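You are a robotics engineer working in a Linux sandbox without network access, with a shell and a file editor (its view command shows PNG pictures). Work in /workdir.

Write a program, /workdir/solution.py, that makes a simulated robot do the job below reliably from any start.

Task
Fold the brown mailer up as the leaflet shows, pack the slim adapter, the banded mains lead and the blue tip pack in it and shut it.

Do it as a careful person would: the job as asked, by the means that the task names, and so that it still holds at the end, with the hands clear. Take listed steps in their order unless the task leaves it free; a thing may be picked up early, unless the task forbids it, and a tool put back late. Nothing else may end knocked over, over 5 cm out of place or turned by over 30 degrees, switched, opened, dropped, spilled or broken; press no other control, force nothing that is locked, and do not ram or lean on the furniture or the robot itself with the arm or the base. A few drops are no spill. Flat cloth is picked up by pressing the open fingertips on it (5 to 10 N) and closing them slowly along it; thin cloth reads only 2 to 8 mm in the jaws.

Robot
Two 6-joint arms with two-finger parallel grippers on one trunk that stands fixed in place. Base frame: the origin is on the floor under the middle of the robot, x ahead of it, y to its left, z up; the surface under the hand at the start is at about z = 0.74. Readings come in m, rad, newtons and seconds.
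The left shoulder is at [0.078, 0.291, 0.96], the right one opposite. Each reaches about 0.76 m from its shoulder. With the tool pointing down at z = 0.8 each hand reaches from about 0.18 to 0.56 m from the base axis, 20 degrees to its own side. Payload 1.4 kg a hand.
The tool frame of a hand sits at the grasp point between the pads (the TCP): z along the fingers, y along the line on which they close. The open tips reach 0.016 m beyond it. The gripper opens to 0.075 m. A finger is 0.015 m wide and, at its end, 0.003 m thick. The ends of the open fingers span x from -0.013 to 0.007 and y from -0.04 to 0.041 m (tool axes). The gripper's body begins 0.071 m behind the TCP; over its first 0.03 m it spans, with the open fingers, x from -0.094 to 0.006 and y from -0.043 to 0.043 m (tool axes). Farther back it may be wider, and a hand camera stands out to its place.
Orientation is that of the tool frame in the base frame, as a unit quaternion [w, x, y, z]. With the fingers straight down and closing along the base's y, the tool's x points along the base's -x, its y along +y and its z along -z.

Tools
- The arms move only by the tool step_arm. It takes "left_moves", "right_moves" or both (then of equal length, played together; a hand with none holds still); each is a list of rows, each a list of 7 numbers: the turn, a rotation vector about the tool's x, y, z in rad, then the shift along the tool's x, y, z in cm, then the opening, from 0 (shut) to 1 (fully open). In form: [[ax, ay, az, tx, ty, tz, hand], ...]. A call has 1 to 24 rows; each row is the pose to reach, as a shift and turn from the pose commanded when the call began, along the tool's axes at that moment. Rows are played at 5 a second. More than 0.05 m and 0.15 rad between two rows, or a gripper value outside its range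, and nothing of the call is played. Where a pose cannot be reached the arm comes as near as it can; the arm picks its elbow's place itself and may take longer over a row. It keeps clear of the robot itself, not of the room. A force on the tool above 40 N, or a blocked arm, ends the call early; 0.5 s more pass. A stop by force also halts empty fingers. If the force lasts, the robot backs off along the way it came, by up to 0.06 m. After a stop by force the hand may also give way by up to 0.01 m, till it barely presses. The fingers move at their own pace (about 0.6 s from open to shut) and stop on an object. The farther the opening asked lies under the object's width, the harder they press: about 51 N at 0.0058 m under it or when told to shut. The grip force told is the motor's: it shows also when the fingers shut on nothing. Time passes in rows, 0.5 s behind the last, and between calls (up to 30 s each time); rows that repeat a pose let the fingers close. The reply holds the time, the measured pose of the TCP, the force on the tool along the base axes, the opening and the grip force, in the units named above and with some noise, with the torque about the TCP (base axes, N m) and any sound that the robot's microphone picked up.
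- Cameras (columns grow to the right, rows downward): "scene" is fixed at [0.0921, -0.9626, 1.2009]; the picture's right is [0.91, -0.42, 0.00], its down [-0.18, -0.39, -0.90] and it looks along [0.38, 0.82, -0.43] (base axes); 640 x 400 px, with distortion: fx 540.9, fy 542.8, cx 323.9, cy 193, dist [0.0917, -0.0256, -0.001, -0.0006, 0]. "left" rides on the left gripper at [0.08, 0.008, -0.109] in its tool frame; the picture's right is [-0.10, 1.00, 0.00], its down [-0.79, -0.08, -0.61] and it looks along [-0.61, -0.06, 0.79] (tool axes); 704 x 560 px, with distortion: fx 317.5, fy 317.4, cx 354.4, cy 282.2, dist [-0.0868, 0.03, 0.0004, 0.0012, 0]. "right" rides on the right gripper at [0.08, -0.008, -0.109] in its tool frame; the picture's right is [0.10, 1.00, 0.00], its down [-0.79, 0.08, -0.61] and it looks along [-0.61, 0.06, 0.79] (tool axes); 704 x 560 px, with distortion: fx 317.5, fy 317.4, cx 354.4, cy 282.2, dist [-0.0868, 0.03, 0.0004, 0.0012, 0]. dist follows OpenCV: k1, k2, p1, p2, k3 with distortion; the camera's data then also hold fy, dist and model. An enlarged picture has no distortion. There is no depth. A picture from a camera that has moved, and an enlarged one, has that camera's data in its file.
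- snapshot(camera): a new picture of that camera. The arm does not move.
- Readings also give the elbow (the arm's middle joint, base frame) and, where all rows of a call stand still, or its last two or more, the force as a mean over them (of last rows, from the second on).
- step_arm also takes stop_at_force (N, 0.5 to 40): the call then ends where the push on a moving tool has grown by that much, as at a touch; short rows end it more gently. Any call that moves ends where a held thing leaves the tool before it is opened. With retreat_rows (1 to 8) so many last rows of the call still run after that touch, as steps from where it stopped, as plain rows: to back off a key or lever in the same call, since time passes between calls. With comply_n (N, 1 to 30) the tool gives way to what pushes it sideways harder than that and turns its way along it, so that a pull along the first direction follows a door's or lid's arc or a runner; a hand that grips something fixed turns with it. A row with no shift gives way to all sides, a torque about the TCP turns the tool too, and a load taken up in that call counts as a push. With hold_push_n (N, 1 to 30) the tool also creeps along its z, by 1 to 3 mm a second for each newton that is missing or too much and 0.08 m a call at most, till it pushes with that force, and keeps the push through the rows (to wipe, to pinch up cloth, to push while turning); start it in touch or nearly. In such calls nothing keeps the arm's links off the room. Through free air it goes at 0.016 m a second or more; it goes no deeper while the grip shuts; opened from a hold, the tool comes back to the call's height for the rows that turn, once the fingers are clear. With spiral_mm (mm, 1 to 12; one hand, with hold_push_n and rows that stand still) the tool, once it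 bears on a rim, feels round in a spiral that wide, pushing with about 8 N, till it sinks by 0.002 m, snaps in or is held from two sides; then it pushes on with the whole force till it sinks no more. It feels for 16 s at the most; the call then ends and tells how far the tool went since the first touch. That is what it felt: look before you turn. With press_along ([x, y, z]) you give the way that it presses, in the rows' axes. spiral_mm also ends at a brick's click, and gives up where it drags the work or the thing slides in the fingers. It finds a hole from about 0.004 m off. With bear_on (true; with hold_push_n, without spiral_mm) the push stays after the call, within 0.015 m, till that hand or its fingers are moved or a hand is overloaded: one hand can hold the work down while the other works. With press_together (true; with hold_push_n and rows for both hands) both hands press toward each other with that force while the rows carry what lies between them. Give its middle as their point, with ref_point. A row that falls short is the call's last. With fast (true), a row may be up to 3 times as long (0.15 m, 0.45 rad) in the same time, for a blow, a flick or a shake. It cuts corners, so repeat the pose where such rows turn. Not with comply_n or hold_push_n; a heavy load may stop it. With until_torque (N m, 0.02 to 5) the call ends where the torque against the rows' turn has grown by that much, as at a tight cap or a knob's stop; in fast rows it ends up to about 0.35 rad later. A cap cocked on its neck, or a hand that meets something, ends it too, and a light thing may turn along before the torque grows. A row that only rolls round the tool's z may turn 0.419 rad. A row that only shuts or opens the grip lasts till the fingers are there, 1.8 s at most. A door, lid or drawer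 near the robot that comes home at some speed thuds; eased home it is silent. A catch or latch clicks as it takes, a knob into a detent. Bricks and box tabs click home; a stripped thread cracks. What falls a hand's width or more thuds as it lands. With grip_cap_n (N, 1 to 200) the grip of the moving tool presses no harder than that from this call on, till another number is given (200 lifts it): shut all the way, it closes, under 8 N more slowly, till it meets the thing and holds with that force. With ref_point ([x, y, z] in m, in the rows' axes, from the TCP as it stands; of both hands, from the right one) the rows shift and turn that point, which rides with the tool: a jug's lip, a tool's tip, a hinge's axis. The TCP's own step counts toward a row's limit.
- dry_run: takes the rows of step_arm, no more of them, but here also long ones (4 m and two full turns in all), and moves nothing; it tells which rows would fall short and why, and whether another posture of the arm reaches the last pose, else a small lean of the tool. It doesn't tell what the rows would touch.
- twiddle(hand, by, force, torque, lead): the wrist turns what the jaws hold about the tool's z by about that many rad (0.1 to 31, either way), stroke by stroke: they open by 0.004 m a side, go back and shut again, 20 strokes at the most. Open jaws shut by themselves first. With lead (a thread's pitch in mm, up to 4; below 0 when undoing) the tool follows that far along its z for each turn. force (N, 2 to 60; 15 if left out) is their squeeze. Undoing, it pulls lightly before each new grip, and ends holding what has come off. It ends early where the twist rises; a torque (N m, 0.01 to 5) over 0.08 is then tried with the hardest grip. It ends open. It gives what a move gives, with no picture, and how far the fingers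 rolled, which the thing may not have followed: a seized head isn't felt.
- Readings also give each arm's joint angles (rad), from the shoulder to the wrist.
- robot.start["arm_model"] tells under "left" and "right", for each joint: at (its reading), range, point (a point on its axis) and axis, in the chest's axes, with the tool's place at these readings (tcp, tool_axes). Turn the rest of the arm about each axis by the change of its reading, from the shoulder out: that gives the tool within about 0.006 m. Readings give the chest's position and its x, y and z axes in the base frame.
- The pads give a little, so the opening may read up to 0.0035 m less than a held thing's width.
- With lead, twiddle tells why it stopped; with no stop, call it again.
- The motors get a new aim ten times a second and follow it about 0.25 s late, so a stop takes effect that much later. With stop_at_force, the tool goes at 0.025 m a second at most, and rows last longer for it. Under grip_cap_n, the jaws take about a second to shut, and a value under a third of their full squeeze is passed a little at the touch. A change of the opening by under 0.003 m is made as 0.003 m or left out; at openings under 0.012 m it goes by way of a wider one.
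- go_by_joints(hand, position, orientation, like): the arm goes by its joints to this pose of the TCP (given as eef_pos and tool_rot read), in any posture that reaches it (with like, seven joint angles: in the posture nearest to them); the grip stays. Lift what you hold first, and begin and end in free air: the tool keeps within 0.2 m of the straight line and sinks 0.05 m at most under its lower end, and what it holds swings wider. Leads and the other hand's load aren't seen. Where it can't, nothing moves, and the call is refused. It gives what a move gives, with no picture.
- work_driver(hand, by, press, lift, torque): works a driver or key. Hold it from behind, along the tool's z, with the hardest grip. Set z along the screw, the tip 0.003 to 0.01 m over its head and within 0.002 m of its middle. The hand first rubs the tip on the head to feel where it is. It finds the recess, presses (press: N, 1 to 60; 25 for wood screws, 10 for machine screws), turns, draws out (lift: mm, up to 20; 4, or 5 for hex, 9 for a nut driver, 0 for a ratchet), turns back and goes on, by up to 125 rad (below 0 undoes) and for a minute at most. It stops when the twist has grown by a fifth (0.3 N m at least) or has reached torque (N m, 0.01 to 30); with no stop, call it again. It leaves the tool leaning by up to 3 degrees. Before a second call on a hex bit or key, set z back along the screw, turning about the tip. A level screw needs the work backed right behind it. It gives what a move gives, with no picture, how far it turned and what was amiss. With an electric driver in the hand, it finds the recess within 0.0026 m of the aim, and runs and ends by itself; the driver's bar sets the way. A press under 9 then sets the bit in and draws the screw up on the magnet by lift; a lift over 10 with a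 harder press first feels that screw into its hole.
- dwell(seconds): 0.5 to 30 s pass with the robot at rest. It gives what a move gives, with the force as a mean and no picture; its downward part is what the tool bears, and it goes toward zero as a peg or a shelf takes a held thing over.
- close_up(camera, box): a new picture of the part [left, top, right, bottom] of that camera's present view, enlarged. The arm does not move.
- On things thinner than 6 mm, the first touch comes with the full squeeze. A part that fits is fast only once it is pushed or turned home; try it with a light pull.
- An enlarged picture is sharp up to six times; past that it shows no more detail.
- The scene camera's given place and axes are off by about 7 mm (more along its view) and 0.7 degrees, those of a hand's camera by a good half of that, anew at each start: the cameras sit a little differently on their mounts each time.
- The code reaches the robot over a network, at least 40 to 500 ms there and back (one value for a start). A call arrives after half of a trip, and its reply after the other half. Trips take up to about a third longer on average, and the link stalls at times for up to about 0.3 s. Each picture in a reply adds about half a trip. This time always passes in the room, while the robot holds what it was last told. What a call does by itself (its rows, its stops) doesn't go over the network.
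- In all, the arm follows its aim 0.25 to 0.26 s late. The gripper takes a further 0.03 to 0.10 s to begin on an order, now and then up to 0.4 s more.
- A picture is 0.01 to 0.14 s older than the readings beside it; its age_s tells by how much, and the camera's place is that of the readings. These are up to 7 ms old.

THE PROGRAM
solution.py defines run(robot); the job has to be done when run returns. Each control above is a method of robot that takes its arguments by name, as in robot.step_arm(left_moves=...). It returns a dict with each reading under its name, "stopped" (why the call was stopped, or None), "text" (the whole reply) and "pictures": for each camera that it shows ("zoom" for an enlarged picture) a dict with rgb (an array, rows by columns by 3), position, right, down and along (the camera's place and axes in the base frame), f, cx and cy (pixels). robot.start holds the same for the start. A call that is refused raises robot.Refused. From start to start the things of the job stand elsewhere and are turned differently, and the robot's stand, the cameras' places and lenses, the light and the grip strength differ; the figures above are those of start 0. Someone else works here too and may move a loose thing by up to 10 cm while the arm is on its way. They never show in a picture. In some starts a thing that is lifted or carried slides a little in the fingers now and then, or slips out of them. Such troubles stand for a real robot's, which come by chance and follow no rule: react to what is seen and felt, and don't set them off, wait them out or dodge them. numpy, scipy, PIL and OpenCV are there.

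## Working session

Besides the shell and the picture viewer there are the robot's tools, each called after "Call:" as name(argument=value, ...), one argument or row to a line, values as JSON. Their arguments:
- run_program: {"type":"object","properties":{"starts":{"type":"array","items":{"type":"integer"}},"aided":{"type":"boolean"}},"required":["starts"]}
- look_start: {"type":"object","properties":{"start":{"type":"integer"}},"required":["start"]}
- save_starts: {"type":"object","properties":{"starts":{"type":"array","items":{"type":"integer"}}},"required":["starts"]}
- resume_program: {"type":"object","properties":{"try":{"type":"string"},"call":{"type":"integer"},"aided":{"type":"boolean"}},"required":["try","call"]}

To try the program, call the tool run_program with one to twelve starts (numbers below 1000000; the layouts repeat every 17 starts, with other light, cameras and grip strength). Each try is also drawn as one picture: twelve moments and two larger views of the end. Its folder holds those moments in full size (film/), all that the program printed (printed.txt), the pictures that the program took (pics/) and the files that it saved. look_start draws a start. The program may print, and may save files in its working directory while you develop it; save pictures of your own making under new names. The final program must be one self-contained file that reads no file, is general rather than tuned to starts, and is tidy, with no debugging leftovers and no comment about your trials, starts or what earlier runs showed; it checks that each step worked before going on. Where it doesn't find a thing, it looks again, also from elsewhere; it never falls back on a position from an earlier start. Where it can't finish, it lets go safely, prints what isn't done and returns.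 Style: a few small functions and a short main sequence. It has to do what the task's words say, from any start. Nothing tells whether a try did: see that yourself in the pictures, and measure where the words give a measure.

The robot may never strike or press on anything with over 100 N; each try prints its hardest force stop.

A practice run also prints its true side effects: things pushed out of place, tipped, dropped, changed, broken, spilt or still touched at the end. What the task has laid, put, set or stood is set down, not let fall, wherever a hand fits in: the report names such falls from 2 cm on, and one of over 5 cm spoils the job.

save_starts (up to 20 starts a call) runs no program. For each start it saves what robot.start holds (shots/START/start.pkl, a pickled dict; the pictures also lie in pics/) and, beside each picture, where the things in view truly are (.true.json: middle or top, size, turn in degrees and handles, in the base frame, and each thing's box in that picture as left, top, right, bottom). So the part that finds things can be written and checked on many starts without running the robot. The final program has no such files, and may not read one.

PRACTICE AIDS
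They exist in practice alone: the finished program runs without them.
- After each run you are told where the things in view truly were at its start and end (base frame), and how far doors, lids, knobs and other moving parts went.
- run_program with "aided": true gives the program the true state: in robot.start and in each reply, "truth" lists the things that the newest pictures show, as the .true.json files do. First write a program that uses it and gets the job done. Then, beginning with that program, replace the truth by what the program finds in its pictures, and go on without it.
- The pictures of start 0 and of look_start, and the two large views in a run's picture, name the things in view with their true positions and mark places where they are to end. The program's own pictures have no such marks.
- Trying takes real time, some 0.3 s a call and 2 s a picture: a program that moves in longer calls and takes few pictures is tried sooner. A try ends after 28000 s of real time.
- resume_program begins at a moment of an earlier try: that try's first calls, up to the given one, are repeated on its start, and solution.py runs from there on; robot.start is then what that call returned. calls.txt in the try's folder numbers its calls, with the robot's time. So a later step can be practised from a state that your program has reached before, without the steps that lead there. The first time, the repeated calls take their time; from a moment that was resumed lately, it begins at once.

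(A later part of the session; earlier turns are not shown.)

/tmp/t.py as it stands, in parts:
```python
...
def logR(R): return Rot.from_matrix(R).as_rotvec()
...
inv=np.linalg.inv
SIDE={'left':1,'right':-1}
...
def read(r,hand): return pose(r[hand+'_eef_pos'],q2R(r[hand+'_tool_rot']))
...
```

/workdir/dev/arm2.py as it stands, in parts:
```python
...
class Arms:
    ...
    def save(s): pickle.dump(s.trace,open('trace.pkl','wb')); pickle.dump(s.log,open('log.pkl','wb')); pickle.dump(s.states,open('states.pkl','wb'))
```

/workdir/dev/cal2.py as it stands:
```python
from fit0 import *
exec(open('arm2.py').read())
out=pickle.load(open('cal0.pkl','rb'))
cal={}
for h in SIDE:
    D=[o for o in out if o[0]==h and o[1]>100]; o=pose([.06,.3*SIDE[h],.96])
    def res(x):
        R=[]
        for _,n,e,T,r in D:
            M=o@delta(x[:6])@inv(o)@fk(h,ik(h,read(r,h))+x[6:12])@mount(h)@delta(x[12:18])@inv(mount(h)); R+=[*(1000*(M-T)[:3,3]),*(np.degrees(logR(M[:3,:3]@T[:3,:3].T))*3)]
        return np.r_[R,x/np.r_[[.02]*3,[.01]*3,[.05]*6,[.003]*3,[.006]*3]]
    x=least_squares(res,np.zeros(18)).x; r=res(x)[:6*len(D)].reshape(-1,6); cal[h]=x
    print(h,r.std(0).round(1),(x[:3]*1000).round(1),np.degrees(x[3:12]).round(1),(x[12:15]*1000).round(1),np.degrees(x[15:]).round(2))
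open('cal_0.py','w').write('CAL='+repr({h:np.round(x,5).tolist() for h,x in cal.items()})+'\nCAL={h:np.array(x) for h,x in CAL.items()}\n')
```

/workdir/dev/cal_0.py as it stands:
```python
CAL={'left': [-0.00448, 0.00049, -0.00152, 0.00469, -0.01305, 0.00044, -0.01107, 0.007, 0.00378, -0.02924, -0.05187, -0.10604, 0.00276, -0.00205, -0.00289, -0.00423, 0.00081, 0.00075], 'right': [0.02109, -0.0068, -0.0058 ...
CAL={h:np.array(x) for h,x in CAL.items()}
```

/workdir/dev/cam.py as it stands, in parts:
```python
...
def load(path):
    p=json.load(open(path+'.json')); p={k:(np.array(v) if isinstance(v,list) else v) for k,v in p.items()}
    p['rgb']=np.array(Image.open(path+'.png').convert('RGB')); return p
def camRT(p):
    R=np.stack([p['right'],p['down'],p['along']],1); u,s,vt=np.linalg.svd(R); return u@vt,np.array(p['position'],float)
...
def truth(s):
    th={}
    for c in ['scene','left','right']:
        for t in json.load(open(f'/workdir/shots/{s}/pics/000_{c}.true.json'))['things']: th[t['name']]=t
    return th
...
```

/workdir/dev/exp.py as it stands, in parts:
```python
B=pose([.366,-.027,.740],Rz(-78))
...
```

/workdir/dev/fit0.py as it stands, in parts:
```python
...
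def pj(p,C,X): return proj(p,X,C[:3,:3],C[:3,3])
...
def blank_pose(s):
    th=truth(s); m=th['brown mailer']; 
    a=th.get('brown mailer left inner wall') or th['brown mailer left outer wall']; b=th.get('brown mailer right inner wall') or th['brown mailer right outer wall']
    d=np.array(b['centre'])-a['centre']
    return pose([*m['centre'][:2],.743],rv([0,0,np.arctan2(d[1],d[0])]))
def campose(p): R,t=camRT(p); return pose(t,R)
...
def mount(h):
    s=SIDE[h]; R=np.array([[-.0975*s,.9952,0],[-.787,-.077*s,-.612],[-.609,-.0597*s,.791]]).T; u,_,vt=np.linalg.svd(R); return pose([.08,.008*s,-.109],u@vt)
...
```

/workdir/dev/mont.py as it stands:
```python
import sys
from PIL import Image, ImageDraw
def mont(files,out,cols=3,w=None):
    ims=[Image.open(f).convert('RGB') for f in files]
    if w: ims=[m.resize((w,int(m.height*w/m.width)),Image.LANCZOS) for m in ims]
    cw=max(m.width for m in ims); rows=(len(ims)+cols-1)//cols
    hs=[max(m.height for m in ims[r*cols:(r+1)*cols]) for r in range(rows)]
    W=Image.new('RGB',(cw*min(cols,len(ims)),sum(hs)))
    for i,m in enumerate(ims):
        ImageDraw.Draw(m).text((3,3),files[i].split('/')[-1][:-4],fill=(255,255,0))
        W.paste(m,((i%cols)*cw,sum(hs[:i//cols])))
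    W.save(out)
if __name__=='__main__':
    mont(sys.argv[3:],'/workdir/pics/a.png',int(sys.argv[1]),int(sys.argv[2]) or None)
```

View /workdir/pics/a.png

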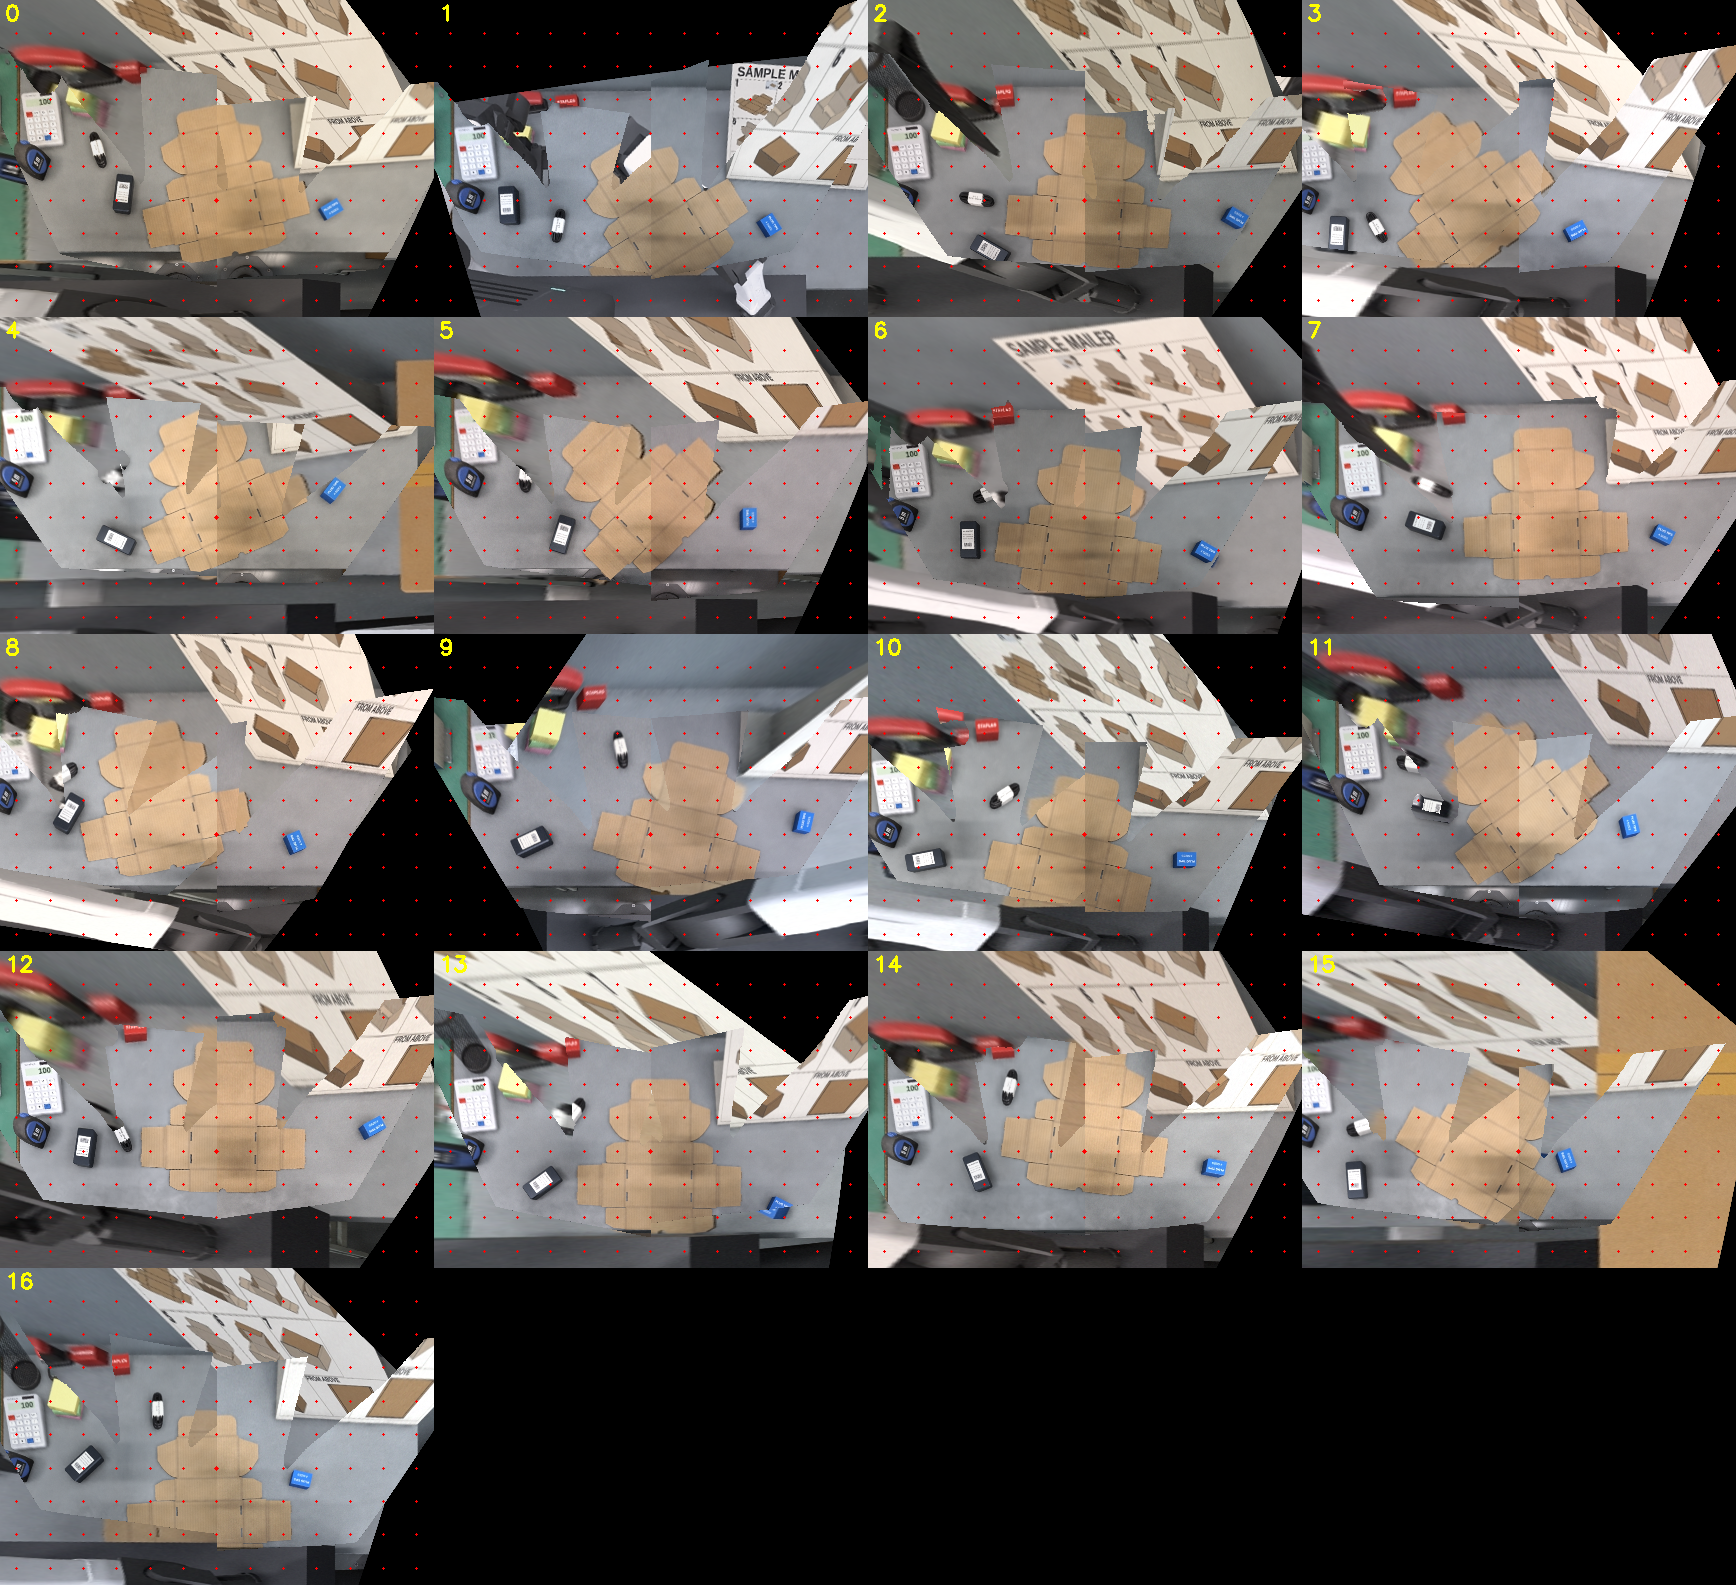

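```bash
cd /workdir/dev; python3 cal2.py; git diff --stat 2>/dev/null; cat > t9.py <<'EOF'
from fit0 import *
rows=[]
for s in range(0,8):
    r=[]
    for h in SIDE:
        p=load(f'../shots/{s}/pics/000_{h}')
        for sg in(-1,1):
            u,v=pj(p,mount(h),np.array([[.0065,sg*.0375,.016]]))[0]
            M=np.array([[1/5,0,u-20],[0,1/5,v-15]]); c=cv2.warpAffine(p['rgb'],M,(200,200),flags=cv2.INTER_CUBIC|cv2.WARP_INVERSE_MAP); cv2.circle(c,(100,75),2,(255,0,0),-1); r.append(c)
    rows.append(np.hstack(r))
Image.fromarray(np.hstack([np.vstack(rows[:4]),np.vstack(rows[4:])])).save('../pics/a.png')
for s in range(17):
    d=pickle.load(open(f'../shots/{s}/start.pkl','rb'))
    o=[]
    for h in SIDE:
        p=d['pictures'][h]; M=inv(read(d,h))@campose(p); o+=[(1000*M[:3,3]).round(1),np.degrees(logR(mount(h)[:3,:3].T@M[:3,:3])).round(1),p['f'],p['cx'],p['cy'],p['rgb'].shape]
    if s<5: print(s,*o,d['left_gripper_width'],d['chest position'])
print(d.keys(), d['pictures']['left'].keys())
EOF
python3 t9.py
```

```text
left [1.1 0.7 0.6 0.6 0.5 0.6] [-4.5  0.5 -1.5] [ 0.3 -0.7  0.  -0.6  0.4  0.2 -1.7 -3.  -6.1] [ 2.8 -2.  -2.9] [-0.24  0.05  0.04]
right [1.4 1.2 1.  0.6 0.6 0.5] [21.1 -6.8 -5.8] [ 0.2 -1.   0.   0.4  1.2  0.1  5.1 -0.2  3.4] [ 1.2  1.4 -1.3] [0.21 0.1  0.1 ]
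0 [  80.1    7.6 -108.2] [0.  0.  0.1] 317.5 354.4 282.2 (560, 704, 3) [  80.1   -7.2 -109.6] [ 0.1 -0.   0.1] 317.5 354.4 282.2 (560, 704, 3) 0.075 [-0.0, 0.0001, 0.9601]
1 [  80.9    8.2 -108.4] [-0.  -0.1 -0.1] 317.5 354.4 282.2 (560, 704, 3) [  79.3   -7.9 -109.7] [ 0.  -0.1 -0. ] 317.5 354.4 282.2 (560, 704, 3) 0.075 [0.0, 0.0001, 0.96]
2 [  80.2    7.5 -108.7] [-0. -0.  0.] 317.5 354.4 282.2 (560, 704, 3) [  79.4   -7.6 -109.7] [0.1 0.  0.1] 317.5 354.4 282.2 (560, 704, 3) 0.0749 [-0.0, -0.0, 0.9599]
3 [  80.2    7.4 -108.5] [0. 0. 0.] 317.5 354.4 282.2 (560, 704, 3) [  80.    -7.5 -109.3] [ 0. -0.  0.] 317.5 354.4 282.2 (560, 704, 3) 0.0751 [-0.0, -0.0, 0.96]
4 [  79.2    8.3 -107.9] [ 0.   0.  -0.1] 317.5 354.4 282.2 (560, 704, 3) [  80.1   -8.3 -109.7] [ 0.   0.1 -0. ] 317.5 354.4 282.2 (560, 704, 3) 0.0751 [0.0001, 0.0002, 0.9601]
dict_keys(['stopped', 'text', 't', 'left_eef_pos', 'left_tool_rot', 'left_contact_force', 'left_ft_torque', 'left_gripper_width', 'left_gripper_force', 'left_joint angles', 'left_elbow', 'right_eef_pos', 'right_tool_rot', 'right_contact_force', 'right_ft_torque', 'right_gripper_width', 'right_gripper_force', 'right_joint angles', 'right_elbow', 'chest position', 'chest axes', 'pictures', 'arm_model']) dict_keys(['position', 'right', 'down', 'along', 'f', 'cx', 'cy', 'fy', 'dist', 'model', 'age_s', 'rgb'])
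```

View /workdir/pics/a.png

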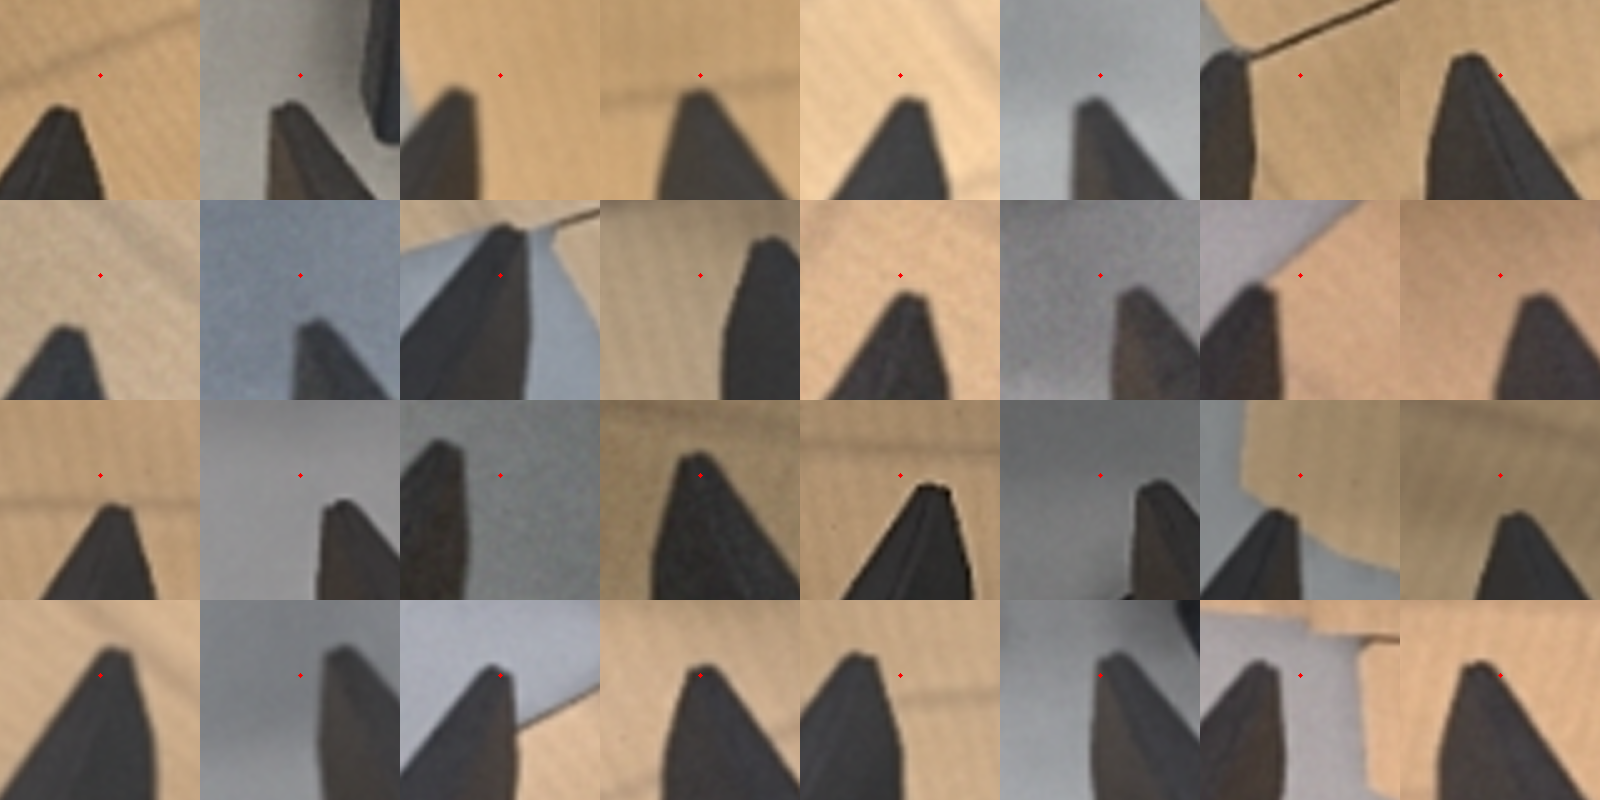

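```bash
cd /workdir/dev; python3 - <<'EOF'
from fit0 import *
names=set()
for s in range(17): names|=set(truth(s))
print([n for n in names if not n.startswith('brown mailer')])
for s in range(17):
    th=truth(s); B=blank_pose(s)
    print(s,(B[:2,3]*1000).round(),round(np.degrees(np.arctan2(B[1,0],B[0,0]))),[(n[:4],[round(v*1000) for v in th[n]['centre'][:2]],th[n]['yaw']) for n in('slim adapter','banded mains lead','blue tip pack') if n in th])
EOF
python3 mont.py 3 560 ../shots/10/pics/000_scene.png ../shots/10/pics/000_right.png ../shots/6/pics/000_scene.png ../shots/3/pics/000_scene.png ../shots/3/pics/000_right.png ../shots/9/pics/000_scene.png
```

```text
['slim adapter', 'blue tip pack', 'tape measure', 'banded mains lead']
0 [366. -27.] -78 [('slim', [411, 278], -7.0), ('band', [544, 354], -165.0), ('blue', [369, -336], -59.0)]
1 [286. -53.] -58 [('slim', [378, 418], -177.0), ('band', [322, 277], -10.0), ('blue', [323, -346], -148.0)]
2 [336.  -9.] -95 [('slim', [247, 276], 60.0), ('band', [398, 320], 82.0), ('blue', [345, -441], 60.0)]
3 [364. 133.] -55 [('slim', [296, 535], -3.0), ('band', [319, 426], 30.0), ('blue', [304, -165], 117.0)]
4 [407. -23.] -67 [('slim', [328, 297], 65.0), ('band', [544, 308], -49.0), ('blue', [474, -341], -38.0)]
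5 [426. -10.] -45 [('slim', [343, 263], -17.0), ('band', [522, 371], 173.0), ('blue', [390, -286], 1.0)]
6 [293.  21.] -98 [('slim', [328, 338], -179.0), ('band', [469, 285], -68.0), ('blue', [294, -350], -120.0)]
7 [348. -80.] -88 [('slim', [368, 275], -109.0), ('band', [486, 251], 69.0), ('blue', [344, -424], -116.0)]
8 [428. 160.] -78 [('slim', [454, 442], -30.0), ('band', [571, 463], 120.0), ('blue', [370, -227], 23.0)]
9 [352. -76.] -104 [('slim', [370, 348], -65.0), ('band', [645, 92], 14.0), ('blue', [432, -449], -12.0)]
10 [269.  52.] -103 [('slim', [318, 469], 101.0), ('band', [508, 243], 123.0), ('blue', [320, -291], 89.0)]
11 [439. -39.] -54 [('slim', [465, 253], -102.0), ('band', [601, 313], -100.0), ('blue', [418, -324], -166.0)]
12 [410. -18.] -91 [('slim', [405, 388], -8.0), ('band', [444, 283], -155.0), ('blue', [465, -458], 119.0)]
13 [297. -24.] -91 [('slim', [301, 319], 126.0), ('band', [508, 231], 143.0), ('blue', [233, -379], -117.0)]
14 [412.   2.] -98 [('slim', [333, 317], -158.0), ('band', [585, 225], 165.0), ('blue', [345, -379], 79.0)]
15 [364. 130.] -119 [('slim', [307, 480], -176.0), ('band', [466, 464], 108.0), ('blue', [368, -137], 19.0)]
16 [239.  24.] -89 [('slim', [406, 391], 133.0), ('band', [566, 180], -178.0), ('blue', [362, -246], 77.0)]
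```

View /workdir/pics/a.png

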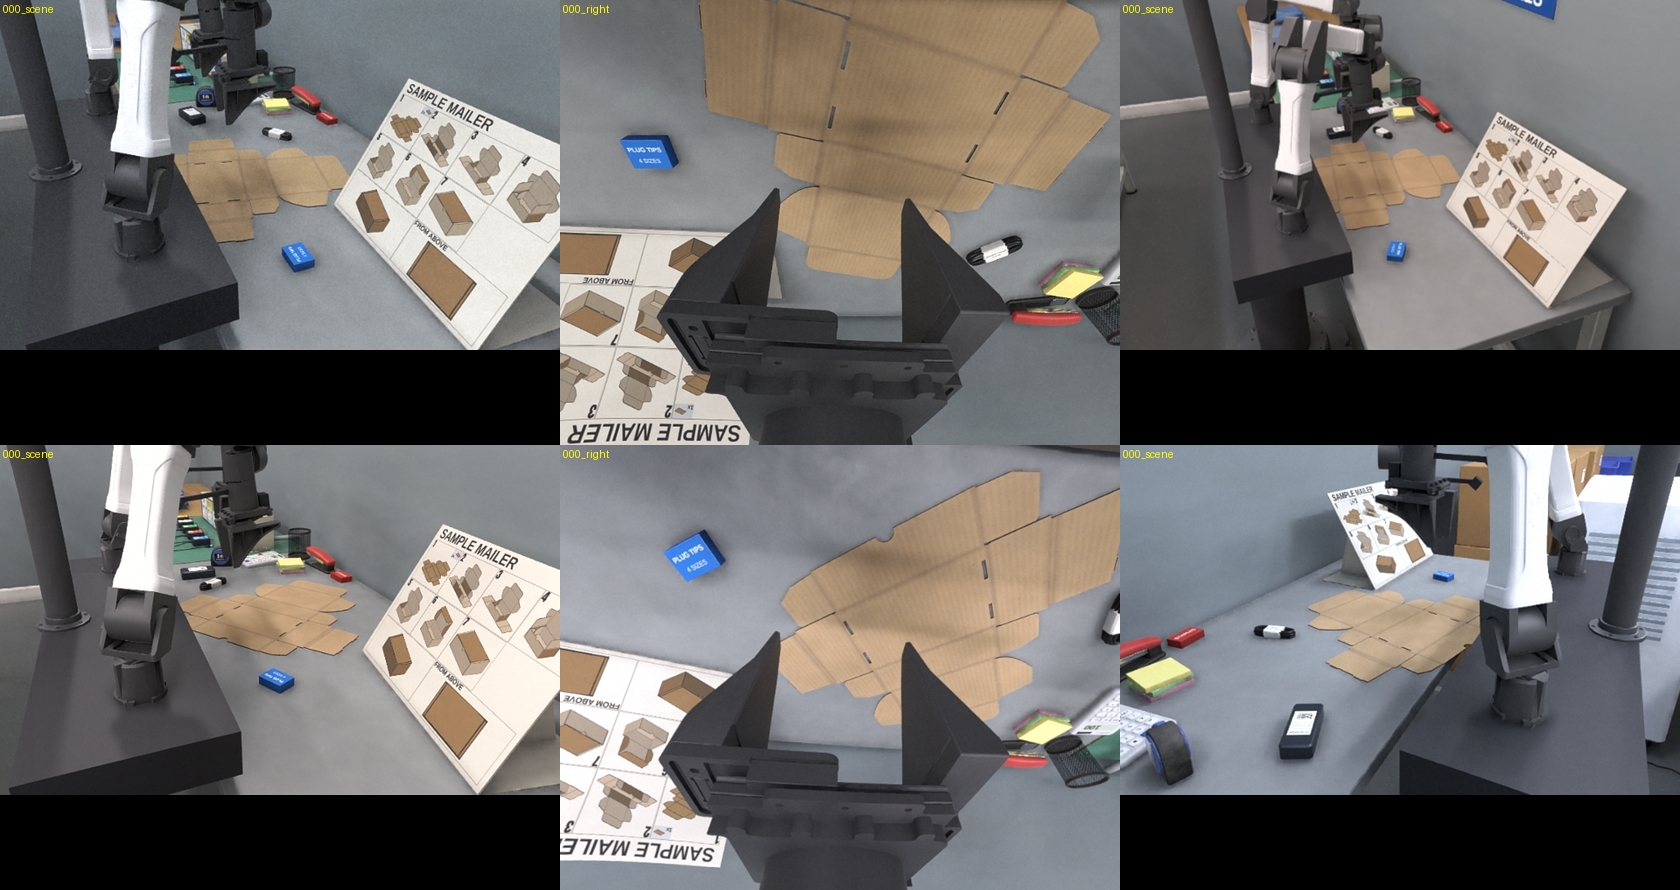

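```bash
cd /workdir/dev; python3 - <<'EOF'
from fit0 import *
def ray(p,u,v):
    K=np.array([[p['f'],0,p['cx']],[0,p['fy'],p['cy']],[0,0,1]]); xy=cv2.undistortPoints(np.array([[[u,v]]],float),K,np.array(p['dist'],float))[0,0]
    R,t=camRT(p); return t,R@[*xy,1]
k=640/560
for s,bl,br,tl,tr in [(10,(335,207),(476,349),(409,79),None),(6,(1448-1120,204),(1551-1120,308),(1496-1120,112),(1627-1120,188)),(3,(365,655-445),(478,793-445),(443,525-445),None)]:
    p=load(f'../shots/{s}/pics/000_scene'); P=[]
    for u,v in(bl,br):
        t,d=ray(p,u*k,v*k); P.append(t+d*(.743-t[2])/d[2])
    e=P[1]-P[0]; w=np.linalg.norm(e); e/=w
    t,d=ray(p,tl[0]*k,tl[1]*k); T=t+d*((P[0]-t)@e)/(d@e)
    print(s,P,w,np.degrees(np.arctan2(e[1],e[0])),T-P[0])
EOF
```

```text
10 [array([ 0.4535, -0.1486,  0.743 ]), array([ 0.4544, -0.5512,  0.743 ])] 0.4026294532552644 -89.872818522358 [0.1504 0.0003 0.2603]
6 [array([ 0.4869, -0.2245,  0.743 ]), array([ 0.5335, -0.6444,  0.743 ])] 0.4223845544992181 -83.66843032615877 [0.1331 0.0148 0.2575]
3 [array([ 0.5172, -0.1315,  0.743 ]), array([ 0.4634, -0.5242,  0.743 ])] 0.39636149626147615 -97.80982627712098 [ 0.1381 -0.0189  0.2666]
```

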